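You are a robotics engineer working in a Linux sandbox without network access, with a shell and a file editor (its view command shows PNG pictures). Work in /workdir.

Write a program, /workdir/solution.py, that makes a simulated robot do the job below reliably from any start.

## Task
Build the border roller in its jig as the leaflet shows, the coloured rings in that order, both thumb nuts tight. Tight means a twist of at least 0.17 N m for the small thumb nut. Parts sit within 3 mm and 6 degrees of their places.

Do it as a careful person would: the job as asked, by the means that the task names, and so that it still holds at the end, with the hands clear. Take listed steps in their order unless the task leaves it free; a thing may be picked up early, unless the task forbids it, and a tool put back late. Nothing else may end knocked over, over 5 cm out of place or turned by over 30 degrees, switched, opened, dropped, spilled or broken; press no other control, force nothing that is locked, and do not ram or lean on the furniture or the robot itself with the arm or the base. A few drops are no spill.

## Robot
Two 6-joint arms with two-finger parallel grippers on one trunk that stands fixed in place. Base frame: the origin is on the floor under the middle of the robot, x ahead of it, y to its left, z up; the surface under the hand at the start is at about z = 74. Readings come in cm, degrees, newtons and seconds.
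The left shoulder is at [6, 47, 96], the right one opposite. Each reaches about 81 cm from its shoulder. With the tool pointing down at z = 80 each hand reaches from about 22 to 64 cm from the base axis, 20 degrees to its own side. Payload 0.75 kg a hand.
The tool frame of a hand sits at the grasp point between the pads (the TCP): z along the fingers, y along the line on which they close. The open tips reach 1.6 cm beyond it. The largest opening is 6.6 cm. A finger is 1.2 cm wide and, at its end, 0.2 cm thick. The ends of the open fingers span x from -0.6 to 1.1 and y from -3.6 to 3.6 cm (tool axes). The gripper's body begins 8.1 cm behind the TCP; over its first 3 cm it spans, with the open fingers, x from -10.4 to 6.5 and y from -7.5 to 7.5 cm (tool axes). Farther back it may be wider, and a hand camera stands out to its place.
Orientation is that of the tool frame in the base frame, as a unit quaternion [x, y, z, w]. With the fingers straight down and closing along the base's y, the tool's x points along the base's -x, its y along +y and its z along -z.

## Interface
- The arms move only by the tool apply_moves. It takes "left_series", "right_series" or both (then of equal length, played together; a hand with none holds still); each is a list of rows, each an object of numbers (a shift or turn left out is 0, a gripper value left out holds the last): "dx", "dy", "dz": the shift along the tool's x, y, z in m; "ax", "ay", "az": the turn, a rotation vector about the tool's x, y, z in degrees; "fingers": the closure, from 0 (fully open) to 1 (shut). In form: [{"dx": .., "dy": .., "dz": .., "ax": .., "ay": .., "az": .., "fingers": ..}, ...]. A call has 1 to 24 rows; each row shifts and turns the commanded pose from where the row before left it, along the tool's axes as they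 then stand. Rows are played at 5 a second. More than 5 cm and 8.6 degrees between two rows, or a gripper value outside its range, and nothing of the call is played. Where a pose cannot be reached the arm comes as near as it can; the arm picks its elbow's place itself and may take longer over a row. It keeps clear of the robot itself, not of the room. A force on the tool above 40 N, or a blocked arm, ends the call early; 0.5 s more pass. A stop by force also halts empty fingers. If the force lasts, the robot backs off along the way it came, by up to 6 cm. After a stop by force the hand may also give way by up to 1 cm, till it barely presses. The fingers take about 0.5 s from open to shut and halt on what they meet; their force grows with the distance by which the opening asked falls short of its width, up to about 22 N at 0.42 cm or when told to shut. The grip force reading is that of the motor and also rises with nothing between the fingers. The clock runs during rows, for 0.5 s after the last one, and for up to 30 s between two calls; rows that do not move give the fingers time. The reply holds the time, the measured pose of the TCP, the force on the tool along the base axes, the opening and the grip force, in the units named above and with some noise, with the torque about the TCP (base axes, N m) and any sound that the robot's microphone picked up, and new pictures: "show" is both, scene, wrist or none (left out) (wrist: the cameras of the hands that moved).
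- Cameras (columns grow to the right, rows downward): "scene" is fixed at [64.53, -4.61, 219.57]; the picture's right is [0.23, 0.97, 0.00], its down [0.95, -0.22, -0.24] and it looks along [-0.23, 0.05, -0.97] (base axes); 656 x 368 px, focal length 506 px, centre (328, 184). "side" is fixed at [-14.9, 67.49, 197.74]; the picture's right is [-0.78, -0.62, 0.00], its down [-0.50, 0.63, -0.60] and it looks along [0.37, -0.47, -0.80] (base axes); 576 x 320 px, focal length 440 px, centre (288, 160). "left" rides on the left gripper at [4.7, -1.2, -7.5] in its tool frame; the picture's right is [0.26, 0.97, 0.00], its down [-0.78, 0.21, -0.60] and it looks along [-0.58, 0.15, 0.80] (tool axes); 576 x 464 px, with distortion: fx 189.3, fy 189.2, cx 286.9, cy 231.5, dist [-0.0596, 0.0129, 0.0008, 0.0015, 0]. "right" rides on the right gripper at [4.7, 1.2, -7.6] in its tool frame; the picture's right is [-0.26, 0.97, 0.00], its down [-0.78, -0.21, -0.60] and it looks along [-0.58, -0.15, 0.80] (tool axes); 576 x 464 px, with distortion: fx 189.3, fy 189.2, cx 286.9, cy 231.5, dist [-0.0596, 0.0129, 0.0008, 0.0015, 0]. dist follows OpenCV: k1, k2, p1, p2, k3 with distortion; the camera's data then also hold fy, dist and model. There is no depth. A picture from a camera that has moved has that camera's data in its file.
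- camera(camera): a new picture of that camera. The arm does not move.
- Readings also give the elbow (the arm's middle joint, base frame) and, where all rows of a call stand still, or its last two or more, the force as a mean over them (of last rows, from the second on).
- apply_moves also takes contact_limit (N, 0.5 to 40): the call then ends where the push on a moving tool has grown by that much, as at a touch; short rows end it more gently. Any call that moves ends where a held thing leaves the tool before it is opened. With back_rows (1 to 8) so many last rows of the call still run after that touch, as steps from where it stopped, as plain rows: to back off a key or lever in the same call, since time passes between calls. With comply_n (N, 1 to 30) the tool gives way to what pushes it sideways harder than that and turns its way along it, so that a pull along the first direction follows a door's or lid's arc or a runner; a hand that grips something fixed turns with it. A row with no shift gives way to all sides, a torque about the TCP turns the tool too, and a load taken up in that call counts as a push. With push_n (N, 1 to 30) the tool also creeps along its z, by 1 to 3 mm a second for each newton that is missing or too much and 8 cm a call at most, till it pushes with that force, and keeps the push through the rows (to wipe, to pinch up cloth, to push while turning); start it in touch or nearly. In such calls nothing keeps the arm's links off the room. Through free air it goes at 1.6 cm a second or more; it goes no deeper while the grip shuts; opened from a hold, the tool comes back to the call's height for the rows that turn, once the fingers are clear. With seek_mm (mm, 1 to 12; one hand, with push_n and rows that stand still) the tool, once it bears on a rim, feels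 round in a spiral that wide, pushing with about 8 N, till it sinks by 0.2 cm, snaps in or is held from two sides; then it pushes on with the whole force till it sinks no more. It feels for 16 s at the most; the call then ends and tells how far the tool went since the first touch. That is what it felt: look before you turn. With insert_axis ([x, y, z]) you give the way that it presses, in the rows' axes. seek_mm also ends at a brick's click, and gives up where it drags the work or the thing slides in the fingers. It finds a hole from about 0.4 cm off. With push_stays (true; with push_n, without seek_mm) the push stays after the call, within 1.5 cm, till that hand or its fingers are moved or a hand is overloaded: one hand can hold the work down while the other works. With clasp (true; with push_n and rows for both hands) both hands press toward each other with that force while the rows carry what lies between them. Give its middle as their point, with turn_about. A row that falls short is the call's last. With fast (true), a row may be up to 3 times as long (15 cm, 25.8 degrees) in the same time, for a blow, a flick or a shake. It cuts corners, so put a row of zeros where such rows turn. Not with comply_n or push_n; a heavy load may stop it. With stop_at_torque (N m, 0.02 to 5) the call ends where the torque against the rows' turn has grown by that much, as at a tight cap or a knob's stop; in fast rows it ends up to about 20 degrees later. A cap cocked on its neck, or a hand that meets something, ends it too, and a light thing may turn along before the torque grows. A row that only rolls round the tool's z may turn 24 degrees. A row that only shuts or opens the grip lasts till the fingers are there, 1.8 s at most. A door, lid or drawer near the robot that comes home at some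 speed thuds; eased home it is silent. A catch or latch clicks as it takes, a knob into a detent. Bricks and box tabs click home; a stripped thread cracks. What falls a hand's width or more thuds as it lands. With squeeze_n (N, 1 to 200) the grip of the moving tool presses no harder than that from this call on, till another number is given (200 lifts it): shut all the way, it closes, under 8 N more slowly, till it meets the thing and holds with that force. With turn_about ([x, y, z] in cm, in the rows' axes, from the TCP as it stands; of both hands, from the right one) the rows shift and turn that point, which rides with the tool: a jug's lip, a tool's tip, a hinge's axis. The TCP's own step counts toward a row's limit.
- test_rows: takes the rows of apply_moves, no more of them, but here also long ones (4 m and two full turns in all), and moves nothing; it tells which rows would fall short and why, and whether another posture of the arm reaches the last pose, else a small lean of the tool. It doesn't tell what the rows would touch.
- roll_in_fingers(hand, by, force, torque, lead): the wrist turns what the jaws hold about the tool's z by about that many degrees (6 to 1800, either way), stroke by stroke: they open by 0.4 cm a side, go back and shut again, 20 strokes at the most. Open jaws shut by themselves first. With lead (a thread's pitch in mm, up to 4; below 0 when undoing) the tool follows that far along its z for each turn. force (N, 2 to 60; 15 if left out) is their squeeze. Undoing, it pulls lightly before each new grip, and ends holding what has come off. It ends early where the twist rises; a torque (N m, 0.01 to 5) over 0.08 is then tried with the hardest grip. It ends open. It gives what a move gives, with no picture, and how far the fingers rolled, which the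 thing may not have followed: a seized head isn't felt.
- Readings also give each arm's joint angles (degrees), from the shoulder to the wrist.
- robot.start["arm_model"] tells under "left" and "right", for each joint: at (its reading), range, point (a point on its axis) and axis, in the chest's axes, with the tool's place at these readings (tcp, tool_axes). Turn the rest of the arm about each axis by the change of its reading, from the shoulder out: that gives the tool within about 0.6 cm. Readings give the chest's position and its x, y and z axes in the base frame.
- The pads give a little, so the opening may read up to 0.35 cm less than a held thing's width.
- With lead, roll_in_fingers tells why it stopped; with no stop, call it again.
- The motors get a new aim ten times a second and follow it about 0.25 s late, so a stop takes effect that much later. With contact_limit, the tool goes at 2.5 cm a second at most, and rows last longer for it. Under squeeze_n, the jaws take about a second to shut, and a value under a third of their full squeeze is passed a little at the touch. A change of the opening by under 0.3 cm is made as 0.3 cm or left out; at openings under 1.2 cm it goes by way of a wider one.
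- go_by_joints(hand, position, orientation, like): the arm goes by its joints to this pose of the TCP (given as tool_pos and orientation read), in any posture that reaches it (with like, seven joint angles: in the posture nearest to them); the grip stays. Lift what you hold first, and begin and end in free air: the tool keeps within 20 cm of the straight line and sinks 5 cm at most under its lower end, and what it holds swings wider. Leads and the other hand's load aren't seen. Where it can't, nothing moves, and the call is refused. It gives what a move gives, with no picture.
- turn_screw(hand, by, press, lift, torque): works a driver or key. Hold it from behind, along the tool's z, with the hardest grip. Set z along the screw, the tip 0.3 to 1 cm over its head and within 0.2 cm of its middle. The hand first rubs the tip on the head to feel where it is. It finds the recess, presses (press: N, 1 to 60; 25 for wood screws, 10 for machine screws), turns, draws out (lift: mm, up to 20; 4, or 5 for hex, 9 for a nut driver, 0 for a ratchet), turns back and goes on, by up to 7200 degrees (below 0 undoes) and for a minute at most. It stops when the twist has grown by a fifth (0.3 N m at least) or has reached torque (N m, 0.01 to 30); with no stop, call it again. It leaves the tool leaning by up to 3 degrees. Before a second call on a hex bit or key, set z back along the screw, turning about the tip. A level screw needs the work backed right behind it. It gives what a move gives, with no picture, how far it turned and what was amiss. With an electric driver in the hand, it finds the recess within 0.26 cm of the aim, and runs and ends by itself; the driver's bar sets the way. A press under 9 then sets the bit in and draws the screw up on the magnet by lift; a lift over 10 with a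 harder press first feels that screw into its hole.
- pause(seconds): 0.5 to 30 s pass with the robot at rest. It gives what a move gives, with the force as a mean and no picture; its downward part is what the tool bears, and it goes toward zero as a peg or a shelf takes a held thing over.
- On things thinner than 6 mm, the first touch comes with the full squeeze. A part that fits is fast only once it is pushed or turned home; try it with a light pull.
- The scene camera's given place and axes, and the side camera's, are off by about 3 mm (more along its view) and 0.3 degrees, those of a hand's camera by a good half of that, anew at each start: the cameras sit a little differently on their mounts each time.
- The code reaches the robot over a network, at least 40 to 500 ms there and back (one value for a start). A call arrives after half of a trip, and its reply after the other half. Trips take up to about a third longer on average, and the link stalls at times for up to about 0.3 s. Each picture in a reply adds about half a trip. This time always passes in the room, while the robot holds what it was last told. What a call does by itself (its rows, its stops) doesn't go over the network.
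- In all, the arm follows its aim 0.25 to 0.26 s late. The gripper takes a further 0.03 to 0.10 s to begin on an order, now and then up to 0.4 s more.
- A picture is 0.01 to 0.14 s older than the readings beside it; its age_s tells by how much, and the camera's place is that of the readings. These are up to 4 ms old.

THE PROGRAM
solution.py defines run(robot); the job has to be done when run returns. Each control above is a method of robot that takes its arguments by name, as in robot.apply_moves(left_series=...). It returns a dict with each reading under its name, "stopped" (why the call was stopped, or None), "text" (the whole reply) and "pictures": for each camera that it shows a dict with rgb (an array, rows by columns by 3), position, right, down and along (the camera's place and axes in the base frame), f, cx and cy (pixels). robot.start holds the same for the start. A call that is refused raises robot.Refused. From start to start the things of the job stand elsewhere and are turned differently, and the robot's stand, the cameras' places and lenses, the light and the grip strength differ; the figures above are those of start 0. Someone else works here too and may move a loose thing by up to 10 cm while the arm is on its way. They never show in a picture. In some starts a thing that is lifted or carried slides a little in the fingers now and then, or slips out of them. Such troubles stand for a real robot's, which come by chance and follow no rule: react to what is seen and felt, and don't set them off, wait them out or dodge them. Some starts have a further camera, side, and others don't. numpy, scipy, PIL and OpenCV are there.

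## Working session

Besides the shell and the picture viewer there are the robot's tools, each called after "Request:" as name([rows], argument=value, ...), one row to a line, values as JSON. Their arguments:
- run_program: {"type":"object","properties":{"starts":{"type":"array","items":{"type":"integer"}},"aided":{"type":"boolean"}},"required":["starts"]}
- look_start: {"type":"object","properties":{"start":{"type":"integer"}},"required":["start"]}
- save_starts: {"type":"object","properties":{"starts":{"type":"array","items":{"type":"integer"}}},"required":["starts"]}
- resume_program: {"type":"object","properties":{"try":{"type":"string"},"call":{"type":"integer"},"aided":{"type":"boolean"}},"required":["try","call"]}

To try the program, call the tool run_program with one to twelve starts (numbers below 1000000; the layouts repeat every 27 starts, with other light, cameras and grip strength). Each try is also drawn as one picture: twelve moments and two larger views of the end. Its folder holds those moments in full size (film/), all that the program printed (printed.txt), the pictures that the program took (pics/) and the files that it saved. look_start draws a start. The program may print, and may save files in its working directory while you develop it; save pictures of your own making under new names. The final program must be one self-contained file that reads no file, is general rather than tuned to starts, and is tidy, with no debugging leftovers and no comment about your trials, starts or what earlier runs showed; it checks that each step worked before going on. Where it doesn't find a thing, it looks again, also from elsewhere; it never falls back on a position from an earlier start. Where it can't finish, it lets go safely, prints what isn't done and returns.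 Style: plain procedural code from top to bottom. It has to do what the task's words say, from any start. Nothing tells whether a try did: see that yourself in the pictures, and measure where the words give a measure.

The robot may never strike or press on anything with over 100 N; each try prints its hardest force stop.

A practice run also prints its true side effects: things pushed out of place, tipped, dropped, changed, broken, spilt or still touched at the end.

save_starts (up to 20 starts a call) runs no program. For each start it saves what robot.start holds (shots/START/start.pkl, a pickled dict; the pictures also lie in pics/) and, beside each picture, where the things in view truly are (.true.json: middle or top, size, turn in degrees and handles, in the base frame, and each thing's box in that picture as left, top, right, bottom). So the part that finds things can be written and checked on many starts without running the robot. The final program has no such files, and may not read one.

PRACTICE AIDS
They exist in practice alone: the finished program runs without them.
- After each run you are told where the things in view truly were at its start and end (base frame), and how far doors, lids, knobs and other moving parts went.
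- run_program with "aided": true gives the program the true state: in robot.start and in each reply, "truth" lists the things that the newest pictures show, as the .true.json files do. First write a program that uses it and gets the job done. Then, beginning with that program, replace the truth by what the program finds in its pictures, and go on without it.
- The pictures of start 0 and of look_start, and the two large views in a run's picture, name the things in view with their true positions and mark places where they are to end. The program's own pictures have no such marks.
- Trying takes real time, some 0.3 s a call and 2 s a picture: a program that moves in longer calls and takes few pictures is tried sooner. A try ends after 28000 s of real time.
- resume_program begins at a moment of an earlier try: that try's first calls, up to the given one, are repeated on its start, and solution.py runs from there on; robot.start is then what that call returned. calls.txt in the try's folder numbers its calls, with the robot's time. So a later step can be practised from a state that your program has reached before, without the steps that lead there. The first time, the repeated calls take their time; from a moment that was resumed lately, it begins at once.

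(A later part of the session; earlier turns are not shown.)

```bash
cd /workdir && cat src/g_work.py src/h_handle.py
```

```text
# ---------------------------------------------------------------- measuring the work in the jig

ORDER = ['bush', 'core', 'black ring', 'red ring', 'yellow ring', 'green ring', 'yellow ring', 'red ring', 'black ring', 'end disc', 'bush',
         'side plate', 'nut', 'nut']
PIVOT = pose(p=(0, -5.5, 1.0))
CORE_FOOT = BASE + KINDS['bush']['height']
CORE_TOP = CORE_FOOT + 8.5
NUT_TIGHT = SHOULDER + KINDS['side plate']['height']
NUT_LOOSE = NUT_TIGHT + 0.6


def keyed(kind):
    """Whether a part has the square hole that goes on the core."""
    return KINDS[kind]['period'] == 90 and kind != 'core'


def free_turn(kind):
    """The steps in which a part may be turned in its place; 0 where any turn will do."""
    return KINDS[kind]['period'] * (kind != 'core')


def next_seat(kind):
    """Where the next part belongs, in the frame's axes."""
    if kind == 'side plate':
        return pose(p=(0, STUD[1] / 2, SHOULDER))
    if kind == 'nut':
        return pose(p=(0, 0 if fitted('nut') else STUD[1], NUT_LOOSE))
    level = BASE + sum(KINDS[p['kind']]['height'] for p in fitted())
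    return fitted('core')[0]['seat'] @ pose(p=(level - CORE_FOOT) * EZ) if keyed(kind) else pose(p=level * EZ)


def catch_levels(kind):
    """The heights in the frame of the edges that a part may catch on."""
    return [CORE_TOP] if keyed(kind) else [THREAD_TOP] + [SHOULDER] * (kind in ('bush', 'core'))


def over_seat(part):
    """Whether a part that is not fitted yet is on the axle or the stud that it goes on."""
    return np.linalg.norm((inv(S['frame']) @ part['T'] - next_seat(part['kind']))[:2, 3]) < 1.2


def move_frame(T):
    S['frame'] = squared(T)
    for part in fitted():
        part['T'] = S['frame'] @ part['seat']


def move_core(seat):
    """Puts the core, with the rings on it, at a pose in the frame."""
    change = seat @ inv(fitted('core')[0]['seat'])
    for part in fitted():
        if KINDS[part['kind']]['period'] == 90:
            part['seat'] = squared(change @ part['seat'])
    move_frame(S['frame'])


def move_board(T):
    """Puts the board, with the loose parts on it, at a new pose."""
    change = T @ inv(S['board'])
    for part in loose():
        if overhang(part['T'][:2, 3]) < 0:
            part['T'] = change @ part['T']
    S['board'] = T


def placed(parts):
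    return [(KINDS[p['kind']]['shapes'], p['T']) for p in parts]


def fit_work(view, others):
    """Fits the jig, the frame in it and the core on the frame, each within its play, and tells how well they match."""
    cores = fitted('core')
    spread = np.array([0.4, 0.4, 0.1, 0.08, 0.08, 0.4] + [0.04, 0.08, 0.015, 0.15 if cores else 0.6, 0.15, 1.5]
                      + [0.012, 0.012, 0.005, 0.1, 0.1, 20] * len(cores))
    for core in cores:
        starts = [core['T'] @ pose(rot(EZ, turn)) for turn in range(-15, 16, 3)]
        T = best_shift([view], KINDS['core']['shapes'], starts, shifts(0.2, 0.1), bodies() + others)
        move_core(inv(S['frame']) @ like_before(core['T'], T, 0))
    for reach in (6, 4, 3, 2, 2):
        chain = [([(JIG, S['jig'])], S['jig']), ([(FRAME, S['frame'])] + placed(fitted('side plate')), S['frame'] @ PIVOT)]
        chain += [(placed(p for p in fitted() if KINDS[p['kind']]['period'] == 90), core['T']) for core in cores]
        guesses = [S['board'], S['jig'] @ FRAME_IN_JIG @ PIVOT @ pose(rot(EX, 0.0 if cores else 1.2))]
        guesses += [like_before(S['frame'] @ pose(p=CORE_FOOT * EZ), core['T'], 0) for core in cores]
        rows = []
        for k, (things, _) in enumerate(chain):
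            for shapes, T in things:
                J, offset, weight = edge_misfits(view, shapes, T, bodies() + others, reach)
                blocks = [np.c_[J[:, :3], J[:, 3:] + np.radians(np.cross((T - at)[:3, 3], J[:, :3]))] * (i <= k) for i, (_, at) in enumerate(chain)]
                rows.append((np.hstack(blocks), offset, weight, np.full(len(J), 0.3 if shapes[0]['half'][0] > 2.5 else 1.0)))
        J, offset, weight, share = map(np.concatenate, zip(*rows))
        step = robust_step(J, offset, weight * share, np.concatenate([between(guess, at) for guess, (_, at) in zip(guesses, chain)]), spread, reach)
        moves = [nudged(at, s) @ inv(at) for (_, at), s in zip(chain, step.reshape(-1, 6))]
        for core in cores:
            move_core(inv(S['frame']) @ moves[2] @ core['T'])
        S['jig'] = moves[0] @ S['jig']
        move_frame(moves[0] @ moves[1] @ S['frame'])
    return (weight * share * np.exp(-0.5 * ((offset - J @ step) / 0.6) ** 2)).sum() / (share.sum() + 8)


def see_held(hand, view, others=()):
    """Measures how the part sits in the fingers, also after it has slid in them."""
    arm, tool = S[hand], tool_pose(hand, view['q'])
    shapes, before, spread = KINDS[arm['part']['kind']]['shapes'], tool @ arm['grip'], (0.15, 0.15, 0.15, 2, 2, 2)
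    T, match = fit([view], shapes, before, spread, others)
    if match < 0.6:
        starts = [tool @ pose(rot(EY, tilt), 1.2 * EZ) @ pose(p=-1.2 * EZ) @ arm['grip'] for tilt in range(-30, 31, 5)]
        steps = shifts(1.0, 0.1)[:, :2] @ np.c_[tool[:3, [0, 2]].T, np.zeros((2, 3))]
        slid, better = fit([view], shapes, best_shift([view], shapes, starts, steps, others), spread, others)
        T, match = (slid, better) if better > match + 0.1 else (T, match)
    change = between(arm['grip'], inv(tool) @ T)
    steady = np.linalg.norm(change[:3]) < 0.1 and np.linalg.norm(change[3:]) < 2
    arm['grip'] = nudged(arm['grip'], change * (0.4 if steady else 1.0))
    arm['part']['T'] = tool @ arm['grip']
    return match


def see_work(hand, view):
    """Measures the held part and the work in the jig in one picture, and searches wider where the work has moved."""
    arm = S[hand]
    if arm['part']:
        see_held(hand, view, bodies())
    held = placed([arm['part']] if arm['part'] else [])
    jig, frame, cores = S['jig'], S['frame'], [core['seat'] for core in fitted('core')]

    def fit_from(shift):
        S['jig'] = shifted(jig, shift)
        move_frame(shifted(frame, shift))
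        for seat in cores:
            move_core(seat)
        return fit_work(view, held)
    steps = shifts(1.5, 0.1)
    scores = sum(shift_scores(view, shapes, T, steps, bodies() + held)[0] for shapes, T in [(JIG, jig), (FRAME, frame)] + placed(fitted()))
    starts = [np.zeros(3), steps[np.argmax(scores), :3]]
    matches = [fit_from(shift) for shift in starts[:1 + (np.linalg.norm(starts[1]) > 0.15)]]
    if len(matches) > 1 and matches[1] < matches[0] + 0.02:
        fit_from(starts[0])
    if max(matches) < 0.25:
        S['astray'] = True
        raise Trouble('the frame is not where it was')
    slid = (S['jig'] - S['board'])[:3, 3] * [1, 1, 0]
    if np.linalg.norm(slid) > 0.5:
        move_board(shifted(S['board'], slid))
    return max(matches)


def fit_upright(view, part, starts, steps):
    """Pose and match of a part that stands near one of some poses on the frame."""
    shapes, others = KINDS[part['kind']]['shapes'], bodies(part)
    return fit([view], shapes, best_shift([view], shapes, starts, steps, others), (0.05, 0.05, 0.2, 0.5, 0.5, 3), others, (3, 2, 2))


def find_on_axle(part, view):
    """Pose and match of a part that is on its seat, stuck above it or caught on an edge."""
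    kind = part['kind']
    seat = like_before(S['frame'] @ next_seat(kind), part['T'], free_turn(kind))
    room = catch_levels(kind)[-1] - next_seat(kind)[2, 3]
    upward = shifts(0, 1, np.arange(-0.3, 0.31, 0.05))
    T, match = fit_upright(view, part, [seat], upward)
    stuck = fit_upright(view, part, [seat @ pose(p=h * EZ) for h in np.arange(0.6, room + 0.3, 0.6)], upward)
    caught = fit_upright(view, part, [seat @ pose(rot(EZ, turn), room * EZ) for turn in range(-40, 41, 10)], shifts(0.4, 0.1))
    higher = max(stuck, caught, key=lambda f: f[1])
    return higher if higher[1] > match + 0.1 else (T, match)


def find_board_again():
    """Finds the board, with all that stands on it, from the scene camera."""
    for hand in SIDE:
        park(hand)
    T = find_board(scene_view(), 74.0)
    if T is None:
        raise Trouble('the board is not to be seen')
    move_board(T)
    S.update(jig=T, astray=False)
    move_frame(T @ FRAME_IN_JIG)


# ---------------------------------------------------------------- choosing how to take a part

TIP_HEIGHT = {'core': 4.0, 'nut': 0.45, 'green ring': 0.3, 'side plate': 0.1}
DRAG_DEPTH = 0.4


def grasp(kind, heading, lean):
    """The tool's pose in a part's axes, with the pads on its middle and the tips just above its foot."""
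    R = leaning(heading, lean)
    pad = np.array([0.35 + 0.3 * min(lean / 25, 1), 0, 1.6])
    lowest = (R @ ([0.8, 0, 1.6] - pad))[2]
    return pose(R, (TIP_HEIGHT.get(kind, 0.15) - lowest) * EZ - R @ pad)


def wide(kind):
    return min(KINDS[kind]['width'] + 1.4, FULL_OPENING)


def ease(hand, T):
    """From 1 for an easy posture down to 0 at a joint's limit, the full stretch or a straight wrist."""
    q = joints_for(hand, T)
    if q is None:
        return -1.0
    high = JOINT_HIGH - np.maximum(q, q + bending(hand, q, S[hand]['errors']))
    spare = (q[2] - 26) / 14, (q[4] - 10) / 14, (140 - abs(q[3])) / 70, (165 - abs(q[5])) / 40, high[1] / 5, high[2] / 12, high[4] / 12
    return min(*spare, 1.0) - (abs(q[3]) + abs(q[5])) / 900


def rate(hand, T, rise, pieces, points):
    """How easy and how clear a pose and the way straight up from it are."""
    merit = ease(hand, T)
    if merit <= 0 or height_over_board(pieces, T) < 0:
        return -1.0
    merit = min(merit, ease(hand, shifted(T, rise * EZ)))
    return min([merit] + [clearance(pieces, shifted(T, h * EZ), points) / 0.7 for h in np.linspace(0, rise, 3) if merit > 0])


def grasps(hand, part, leans, points):
    """The grasps that a hand can use on a part, each with its merit."""
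    kind, pieces = part['kind'], hand_pieces(wide(part['kind']))
    headings = {'core': [(90 * k + d, abs(d) / 50) for k in range(4) for d in (-18, -9, 0, 9, 18)],
                'side plate': [(90, 0), (270, 0)]}.get(kind, [(heading, 0) for heading in range(0, 360, 6)])
    options = [(grasp(kind, heading, lean), askew + max(lean - 30, 0) / 100) for lean in leans for heading, askew in headings]
    rated = [(rate(hand, part['T'] @ G, 5, pieces, points) * (1 - flaw), G) for G, flaw in options]
    return [(merit, G) for merit, G in rated if merit > 0]


def release_level(kind, G):
    """How low in the frame a part is carried: to its seat, or till the hand's body nears the top of the axle."""
    return max(THREAD_TOP - G[2, 3] + 7.0 / G[2, 2], next_seat(kind)[2, 3] + 0.15)


def best_turn(hand, part, G):
    """Merit and pose of the best way in which a part, held by a grasp, can be let down to its seat."""
    kind, seat = part['kind'], next_seat(part['kind'])
    pieces, points = hand_pieces(KINDS[kind]['width'] + 0.8), obstacles(part)
    low = max(release_level(kind, G), seat[2, 3] + 0.5)
    turns = np.arange(0, 360, free_turn(kind)) if free_turn(kind) else np.arange(-90, 91, 10) - heading_of(G)
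    options = [S['frame'] @ seat @ pose(rot(EZ, turn)) for turn in turns]
    return max(((rate(hand, shifted(T, (low - seat[2, 3]) * EZ) @ G, THREAD_TOP + 0.8 - low, pieces, points), T) for T in options), key=lambda o: o[0])


def plan_fitting(parts):
    """The best part, hand and grasp to bring one of some like parts straight to its seat, with its merit."""
    best = (0.0, None, None, None)
    for part in parts:
        for hand in SIDE:
            options = grasps(hand, part, (30, 40, 50) if part['kind'] in ('side plate', 'nut') else (30, 38), obstacles(part))
            for merit, G in sorted(options, key=lambda o: -o[0]):
                if merit > best[0]:
                    merit = min(merit, best_turn(hand, part, G)[0] * (G[2, 2] / -0.87))
                    best = max(best, (merit, part, hand, G), key=lambda b: b[0])
    return best


def plan_moving(part, points):
    """The best hand and grasp just to pick a part up, with its merit."""
    options = [(merit, hand, G) for hand in SIDE for merit, G in grasps(hand, part, (10, 20, 30, 40, 50), points)]
    return max(options, key=lambda o: o[0], default=(0.0, None, None))


def handiness(hand, kind, T, points):
    """How well a hand can take a part that lies at a pose, when it comes about straight from its shoulder."""
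    pieces, facing = hand_pieces(wide(kind)), azimuth(hand, T[:3, 3])
    if kind == 'side plate':
        return max(rate(hand, T @ grasp(kind, heading, 40), 5, pieces, points) for heading in (90, 270))
    return np.median([rate(hand, shifted(grasp(kind, facing + d, 30), T[:3, 3]), 5, pieces, points) for d in (-30, 0, 30)])


def free_spot(hand, part, G):
    """A pose on the board, clear of all else, where this hand can put a part and the one nearest to its seat take it."""
    kind, points = part['kind'], np.r_[obstacles(part), roller_points()]
    taker = min(SIDE, key=lambda h: np.linalg.norm((S['frame'] @ next_seat(kind))[:3, 3] - shoulder(h)))
    pieces, best = hand_pieces(wide(kind)), (-1.0, None)
    for spot in lattice(S['board'], BOARD_HALF - 4, 2.0).reshape(-1, 3):
        gap = np.linalg.norm(points[:, :2] - spot[:2], axis=1).min() - max(KINDS[kind]['radius'], 3.8 * (kind == 'side plate'))
        bound = min(gap / 2.5, 1.0) - np.linalg.norm(spot - S['frame'][:3, 3]) / 100
        for d in (0, -20, 20, -40, 40, -60, 60):
            T = pose(rot(EZ, azimuth(hand, spot) + d - heading_of(G)), spot)
            merit = min(bound, rate(hand, T @ G, 5, pieces, points)) if bound > max(best[0], 0) else -1
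            if merit > max(best[0], 0):
                best = max(best, (min(merit, max(handiness(taker, kind, T, points), merit / 10)), T), key=lambda b: b[0])
    if best[1] is None:
        raise Trouble('no free spot for the ' + kind)
    return best[1]


def roller_points():
    """Points on the roller as it will stand when it is built."""
    return apply(S['frame'], np.concatenate([outline([cylinder(2.65, (z, z + 1))], np.zeros(3), 0.6)[0] for z in range(2, 10, 2)]))


def plan_drag(part):
    """Hand, tool pose and shift by which the shut fingertips, set in a part's hole, draw it to where it can be taken."""
    kind, points, pieces = part['kind'], obstacles(part), hand_pieces(0)
    info, place = KINDS[kind], part['T'][:3, 3]
    low, built = points[points[:, 2] < place[2] + info['height'] + 0.3, :2], np.r_[points, roller_points()]
    ways = []
    for way in (length * rot(EZ, turn) @ EX for turn in range(0, 360, 15) for length in (2, 4, 6.5, 9, 12)):
        path = place[:2] + np.linspace(0.2, 1, 8)[:, None] * way[:2]
        free = np.linalg.norm(low - path[:, None], axis=2).min() > info['radius'] + 0.3
        if free and all((overhang(xy) < -0.5) == (overhang(place[:2]) < 0) for xy in path):
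            poses = [(hand, shifted(grasp(kind, azimuth(hand, place + way) + d, lean), place + way))
                     for hand in SIDE for d in range(-45, 46, 15) for lean in (30, 45)]
            ways.append((max(rate(hand, T, 5, hand_pieces(wide(kind)), built) for hand, T in poses) - np.linalg.norm(way) / 40, way))
    starts, tips = [], corners((-0.1, 0.7), (0,), (1.6,))
    for hand in SIDE:
        for R in (leaning(azimuth(hand, place) + d, lean) @ rot(EZ, roll)
                  for d in range(-40, 41, 5) for lean in range(24, 57, 4) for roll in range(-120, 121, 10)):
            T = pose(R, place + (info['height'] - DRAG_DEPTH) * EZ - min(tips @ R.T, key=lambda tip: tip[2]))
            starts.append((rate(hand, T, 4, pieces, points) * (0.5 - 0.6 * R[2, 2]), hand, T))
    best = (0.0, None, None, None)
    for merit, hand, T in sorted(starts, key=lambda s: -s[0])[:30]:
        for gain, way in sorted(ways, key=lambda w: -w[0]):
            if min(merit, gain) > best[0]:
                along = [rate(hand, shifted(T, share * way), 3, pieces, points) for share in (0.25, 0.5, 0.75, 1)]
                best = max(best, (min(merit, gain, *along), hand, T, way), key=lambda b: b[0])
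    return best


# ---------------------------------------------------------------- taking and putting down

def lose(part):
    """Strikes a part off the list, so that it is searched for from where it was last."""
    S.update(parts=[p for p in S['parts'] if p is not part], missed=part['T'][:3, 3])


def see_again(part, view):
    """Measures a loose part anew where it was last seen."""
    kind, before, others = part['kind'], part['T'], bodies(part)
    T, match = find_on_axle(part, view) if over_seat(part) else fit_loose([view], kind, before[:2, 3], others, 0.8)
    if match < 0.55 and not over_seat(part):
        spots = [xy for xy, _ in colour_spots([view], kind) if 0.5 < np.linalg.norm(xy - before[:2, 3]) < 4]
        T, match = max([(T, match)] + [fit_loose([view], kind, xy, others, 0.8) for xy in spots], key=lambda f: f[1])
    if match < 0.3:
        lose(part)
        raise Trouble('the %s is not where it was' % kind)
    part['T'] = like_before(T, before, KINDS[kind]['period'])
    change = between(before, part['T'])
    if np.linalg.norm(change[:2]) > 1.2 or abs(change[5]) > 15:
        raise Trouble('the %s has moved' % kind)
    return match


def let_go(hand):
    """Opens the fingers a little; the part that they held counts as loose where it is."""
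    arm = S[hand]
    part, arm['part'] = arm['part'], None
    if part:
        part.update(state='loose', T=tool_pose(hand) @ arm['grip'])
    set_fingers(hand, min(max(arm['width'], 2.0) + 1.1, FULL_OPENING))
    arm['touching'] = False


def take(hand, part, G):
    """Grips a part and lifts it a little."""
    kind, arm = part['kind'], S[hand]
    use(hand)
    see_again(part, travel(hand, shifted(part['T'] @ G, (5.5 if kind == 'core' else 4.5) * EZ), wide(kind), show=True))
    take_aim(hand)
    hover = KINDS[kind]['height'] + 0.9
    see_again(part, glide(hand, shifted(part['T'] @ G, hover * EZ), show=True))
    goal = part['T'] @ G
    settle(hand, shifted(goal, hover * EZ), 0.25, 2)
    glide(hand, shifted(goal, 0.25 * EZ), 0.5)
    settle(hand, goal, 0.1)
    grip = inv(tool_pose(hand)) @ part['T']
    if np.linalg.norm((tool_pose(hand) - goal)[:3, 3]) < 0.35:
        set_fingers(hand, 0)
    if not holds(hand, kind):
        let_go(hand)
        lift(hand, 4)
        raise Trouble('the fingers missed the ' + kind)
    grip[1, 3] = 0
    if kind in ('core', 'side plate'):
        grip = grip @ pose(rot(EZ, wrap(heading_of(inv(grip)), 90)))
    arm.update(part=part, grip=grip)
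    part['state'] = 'held'
    see_held(hand, lift(hand, 3, show=True))


def put_down(hand, T):
    """Sets the held part down on the board, lets go and looks where it lies."""
    arm = S[hand]
    part = arm['part']
    see_held(hand, travel(hand, shifted(T, 2.5 * EZ) @ inv(arm['grip']), show=True))
    goal = T @ inv(arm['grip'])
    glide(hand, shifted(goal, 0.3 * EZ), 0.6)
    arm['touching'] = True
    settle(hand, goal, 0.12, 2)
    let_go(hand)
    see_again(part, lift(hand, 5, show=True))


def drag(part, hand, T, way):
    """Draws a part along the board with the shut fingertips in its hole."""
    arm, reach = S[hand], shifted(T, -part['T'][:3, 3])

    def over(height):
        return shifted(reach, part['T'][:3, 3] + height * EZ)
    use(hand)
    see_again(part, travel(hand, over(3.5), 0, show=True))
    take_aim(hand)
    see_again(part, glide(hand, over(1.5), show=True))
    settle(hand, over(DRAG_DEPTH + 0.35), 0.1)
    arm['touching'] = True
    glide(hand, over(0), 0.3)
    part['T'] = shifted(part['T'], way)
    glide(hand, over(0), 0.6)
    view = lift(hand, 3.5, show=True)
    arm['touching'] = False
    see_again(part, view)


def relocate(part):
    """Takes a part to a free spot or, where no hand can grip it, draws it out of its corner."""
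    kind = part['kind']
    merit, hand, G = plan_moving(part, obstacles(part))
    if merit < 0.3 and kind not in ('core', 'side plate') and not over_seat(part):
        better, *how = plan_drag(part)
        if better > merit:
            drag(part, *how)
            return
    if hand is None:
        raise Trouble('the %s is out of reach' % kind)
    spot = free_spot(hand, part, G)
    take(hand, part, G)
    put_down(hand, spot)
    part['relaid'] = True


def hemmed_in():
    """The loose parts that lie so close behind the jig that no hand could take them once the roller stands."""
    near = [p for p in loose() if np.linalg.norm((p['T'] - S['frame'])[:2, 3]) < 20 and not over_seat(p)]
    return [p for p in near if plan_moving(p, np.r_[obstacles(p), roller_points()])[0] < 0.45]


def fetch(kind):
    """Gets a part of a kind into a hand that can bring it to its seat, by way of a free spot if need be."""
    if not loose(kind):
        search(S['board'][:3, 3])
    if not loose(kind):
        raise Trouble('no %s is to be seen' % kind)
    for _ in range(3):
        merit, part, hand, G = plan_fitting(loose(kind))
        if part and (merit > 0.55 or part.pop('relaid', False) or over_seat(part)):
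            take(hand, part, G)
            return hand
        relocate(max(loose(kind), key=lambda p: plan_moving(p, obstacles(p))[0]))
    raise Trouble('no hand can bring the %s to its place' % kind)
```

```bash
cd /workdir && cat src/i_stack.py src/j_nuts.py src/k_main.py
```

```text
# ---------------------------------------------------------------- putting parts on the axle

def held_pose(hand):
    return tool_pose(hand) @ S[hand]['grip']


def level_of(hand):
    """The height of the held part's foot in the jig."""
    return apply(inv(S['jig']), held_pose(hand)[:3, 3])[2]


def target(hand, level):
    """The pose of the held part when it is right over its seat at a height in the frame."""
    kind = S[hand]['part']['kind']
    seat = next_seat(kind)
    seat[2, 3] = level
    return like_before(S['frame'] @ seat, S[hand]['chosen'], free_turn(kind))


def steer(hand, poses, pace, show=False):
    """Takes the held part through some poses in one call."""
    tools = [tool_pose(hand)] + [T @ inv(S[hand]['grip']) for T in poses]
    return follow(hand, [q for A, B in zip(tools, tools[1:]) for q in line(hand, A, B, pace)], show=show)


def align(hand, T, within, degrees, tries):
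    """Brings the held part to a pose by the readings."""
    for _ in range(tries):
        miss = between(held_pose(hand), T)
        if abs(miss[5]) > degrees or np.linalg.norm(miss[3:5]) > 1.2 or np.linalg.norm(miss[:3]) > 0.6:
            steer(hand, [T], 0.7)
        elif np.linalg.norm(miss[:2]) > within or abs(miss[2]) > 0.1:
            follow(hand, [trim(hand, miss[:3], 0.8)])
        else:
            break


def dip(hand, depth):
    """Lowers the tool by the shoulder joint alone, which keeps it closest to a straight way."""
    q = S[hand]['q']
    turn = np.degrees(depth / levers(hand, q)[2]) * np.eye(6)[1]
    follow(hand, [q + turn * share for share in (0.35, 0.7, 1.0)])


def peck(hand, edge, aside):
    """Lowers the held part lightly on the edge that it has to pass."""
    easy = edge > catch_levels(S[hand]['part']['kind'])[-1]
    align(hand, nudged(target(hand, edge + 0.25), aside), 0.08 if easy else 0.04, 1.0, 6)
    S[hand]['touching'] = True
    dip(hand, level_of(hand) - edge + 0.45)
    if 0.1 < edge - level_of(hand) < 0.5:
        dip(hand, 0.35)


def hook(hand, edge, aside):
    """Tips the held ring, sets it lightly on the core, draws its low corner against the core's and rights it."""
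    goal = nudged(target(hand, edge), aside)
    low = max((goal[:3, :3] @ rot(EZ, turn) @ EX for turn in range(45, 360, 90)), key=lambda way: way @ S['frame'][:3, 1])

    def tipped(degrees, along, height):
        return nudged(goal, np.r_[along * low + height * EZ, degrees * np.cross(EZ, low)])
    align(hand, tipped(9, 0.4, 0.45), 0.1, 1.5, 4)
    S[hand]['touching'] = True
    steer(hand, [tipped(9, 0.4, -0.3), tipped(9, -0.35, -0.3)], 0.2)
    steer(hand, [tipped(0, -0.35, -0.5), tipped(0, 0, -0.7)], 0.2)


def seek(hand, edge, aside):
    """Lets the robot feel round on the edge that the held part has to pass."""
    arm = S[hand]
    align(hand, nudged(target(hand, edge + 0.4), aside), 0.08, 1.0, 4)
    below = joints_for(hand, shifted(tool_pose(hand), -2 * EZ))
    arm['touching'] = True
    send(hand, [arm['aim']] * 3, push_n=2, seek_mm=3, insert_axis=unit((inv(fk(hand, arm['q'])) @ fk(hand, below))[:3, 3]).tolist())


def pass_edge(hand, edge):
    """Tries in turn, measuring anew each time, till the held part has passed an edge."""
    arm = S[hand]
    kind = arm['part']['kind']
    for attempt in range(12):
        ahead, left, turn = S['chance'].normal(size=3) * min(attempt / 4, 1) * [0.08, 0.04, 0.8]
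        aside = np.r_[rot(EZ, heading_of(tool_pose(hand))) @ [ahead + (0.12 if keyed(kind) else 0.05), left, 0], 0, 0, turn]
        (seek if attempt % 3 == 2 else hook if keyed(kind) else peck)(hand, edge, aside)
        if edge - level_of(hand) > 0.42:
            return
        lift(hand, edge + 0.4 - level_of(hand), 0.3)
        arm['touching'] = False
        see_work(hand, steer(hand, [target(hand, edge + 0.5 if edge == SHOULDER else THREAD_TOP + 0.8)], 0.7, show=True))
    raise Trouble('the %s does not go on' % kind)


def check_seat(hand, part):
    """Lifts the empty hand and looks whether a part has got down to its seat; if not, it stays a loose part."""
    kind, seat = part['kind'], next_seat(part['kind'])
    rise = THREAD_TOP + 1.2 - apply(inv(S['frame']), part['T'][:3, 3])[2]
    part['T'] = like_before(S['frame'] @ seat, part['T'], free_turn(kind))
    view = lift(hand, max(rise, 1.0), show=True)
    see_work(hand, view)
    T, match = find_on_axle(part, view)
    at = inv(S['frame']) @ T
    part['T'] = T
    if match < 0.25:
        lose(part)
        raise Trouble('the %s is not on the frame' % kind)
    if at[2, 3] - seat[2, 3] > 0.35:
        raise Trouble('the %s is not down on its seat' % kind)
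    part.update(state='fitted', seat=seat if keyed(kind) else like_before(seat, at, free_turn(kind)))
    move_frame(S['frame'])


def put_on(hand):
    """Threads the held part on, lets it down as far as the hand can follow and lets go."""
    arm = S[hand]
    part = arm['part']
    kind = part['kind']
    merit, arm['chosen'] = best_turn(hand, part, inv(arm['grip']))
    if merit <= 0:
        raise Trouble('the %s sits badly in the fingers' % kind)
    see_work(hand, travel(hand, target(hand, THREAD_TOP + 1.0) @ inv(arm['grip']), show=True))
    for edge in catch_levels(kind):
        pass_edge(hand, edge)
    depth = level_of(hand) - release_level(kind, inv(arm['grip']))
    if depth > 0.1:
        glide(hand, shifted(tool_pose(hand), -depth * S['frame'][:3, 2]), 0.5)
    let_go(hand)
    check_seat(hand, part)


# ---------------------------------------------------------------- tightening the nuts

NUT_LEAN = 38
NUT_OPENING = 3.4
TIGHT_TWIST = 0.2


def nut_grasp(nut, heading, above=0.0):
    """The tool's pose round a nut at a heading, some way above where it grips."""
    x, y, z = nut['seat'][:3, 3]
    return shifted(grasp('nut', heading, NUT_LEAN), apply(S['frame'], [x, y, max(z, NUT_TIGHT) - 0.05 + above]))


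def stroke_ends(hand, nut):
    """The headings between which a hand can swing round a nut, clockwise from the first to the second."""
    pieces, points, middle, ends = hand_pieces(NUT_OPENING), obstacles(nut), azimuth(hand, nut['T'][:3, 3]), []
    for way in (1, -1):
        turn = 0
        while turn < 60 and rate(hand, nut_grasp(nut, middle + way * (turn + 5)), 2.5, pieces, points) > 0.2:
            turn += 5
        ends.append(middle + way * turn)
    return ends


def swing(hand, nut, start, end, show=False):
    """Swings the tool round a nut; it sinks a little as it goes clockwise."""
    shares = eased(int(abs(end - start) / 6) + 1)
    poses = [nut_grasp(nut, start + share * (end - start), -0.08 * (share if end < start else 1 - share)) for share in shares]
    return follow(hand, [joints_for(hand, T) for T in poses], show=show)


def feel_twists(hand, nut, first, last):
    """Makes a stroke that ends in small steps, and gives the twist on the tool after each of them."""
    stops, twists = [first, *np.linspace(last + 25, last, 6)], []
    for start, end in zip(stops, stops[1:]):
        swing(hand, nut, start, end)
        twists.append(S[hand]['twist'])
    return np.array(twists)


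def see_nut(nut, view):
    """Measures the work, and how far a nut is still above the side plate."""
    see_work(view['hand'], view)
    start = S['frame'] @ pose(p=[*nut['seat'][:2, 3], (NUT_TIGHT + NUT_LOOSE) / 2])
    T, match = fit_upright(view, nut, [start], shifts(0, 1, np.arange(-0.5, 0.51, 0.04)))
    if match < 0.25:
        raise Trouble('a nut is not to be seen on its thread')
    nut['seat'][2, 3] = apply(inv(S['frame']), T[:3, 3])[2]
    return nut['seat'][2, 3] - NUT_TIGHT


def tighten(nut):
    """Turns a nut down stroke by stroke, till it is seen on the plate and has twice taken the twist that makes it tight."""
    hand = max(SIDE, key=lambda h: np.subtract(*stroke_ends(h, nut)))
    arm, (first, last) = S[hand], stroke_ends(hand, nut)
    if first - last < 35:
        raise Trouble('no hand can turn a nut')
    use(hand)
    gap = see_nut(nut, travel(hand, nut_grasp(nut, first, 3.0), NUT_OPENING, show=True))
    take_aim(hand)
    glide(hand, nut_grasp(nut, first), 0.6)
    idle = feel_twists(hand, nut, first, last).mean()
    turned, twists = 0, []
    for stroke in range(int(3600 / (first - last))):
        view = swing(hand, nut, last, first, show=stroke % 3 == 0 or gap < 0.15)
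        gap = see_nut(nut, view) if view else gap
        if gap < 0.15 and sum(twist > TIGHT_TWIST for twist in twists) > 1:
            nut['tight'] = True
            lift(hand, 3.5)
            return
        if turned > 1100:
            break
        settle(hand, nut_grasp(nut, first), 0.18, 2)
        arm['touching'] = True
        set_fingers(hand, 0)
        if not holds(hand, 'nut'):
            raise Trouble('the fingers missed a nut')
        if gap < 0.15:
            twists.append(feel_twists(hand, nut, first, last).max() - idle)
            turned += first - last
        else:
            swing(hand, nut, first, last)
        let_go(hand)
    raise Trouble('a nut does not get tight')


# ---------------------------------------------------------------- the job

def free_hands():
    """Empties the hands after a setback: what they hold is set down, and what has slipped out is looked for."""
    for hand in SIDE:
        arm = S[hand]
        part, arm['touching'] = arm['part'], False
        if part and holds(hand, part['kind']):
            put_down(hand, free_spot(hand, part, inv(arm['grip'])))
        elif part or arm['shut']:
            let_go(hand)
            if part and over_seat(part):
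                check_seat(hand, part)
            elif part:
                lose(part)


def still_to_do():
    nuts = sum(nut.get('tight', False) for nut in fitted('nut'))
    return ['fit the ' + kind for kind in ORDER[len(fitted()):]] + ['tighten a nut'] * (2 - nuts)


def next_step(setbacks):
    """Puts right what a setback has left, and then clears the ground behind the jig, tightens a nut or fits the next part."""
    free_hands()
    if S['astray']:
        find_board_again()
    if S['missed'] is not None:
        place, S['missed'] = S['missed'], None
        search(place)
    awkward = hemmed_in() if len(fitted()) == 2 and setbacks < 4 else []
    slack = [nut for nut in fitted('nut') if not nut.get('tight')]
    if awkward:
        relocate(awkward[0])
    elif slack:
        tighten(slack[0])
    else:
        put_on(fetch(ORDER[len(fitted())]))


def clear_hands():
    """Lets go of everything and takes both hands away from the work."""
    for step in [free_hands] + [lambda h=hand: (let_go(h), lift(h, 3), park(h)) for hand in SIDE if abs(tool_pose(hand)[1, 3]) < 45]:
        try:
            step()
        except Trouble as trouble:
            print('While clearing the hands:', trouble)


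def run(robot):
    S.clear()
    S.update(robot=robot, parts=[], missed=None, astray=False, chance=np.random.default_rng(0))
    for hand in SIDE:
        S[hand] = {'errors': np.zeros(len(ERROR_SPREAD)), 'learnt': np.zeros((2, 6)), 'part': None, 'touching': False, 'shut': False}
    note(robot.start)
    try:
        survey()
    except Trouble as trouble:
        print('Not done, because %s: %s.' % (trouble, ', '.join(still_to_do())))
        return
    work()


def work():
    setbacks = 0
    for _ in range(70):
        if not still_to_do() or setbacks > 7:
            break
        try:
            next_step(setbacks)
            setbacks = 0
        except Trouble as trouble:
            print('Setback:', trouble)
            setbacks += 1
    clear_hands()
    print('Not done: %s.' % ', '.join(still_to_do()) if still_to_do() else 'The roller is built and both nuts are tight.')
```

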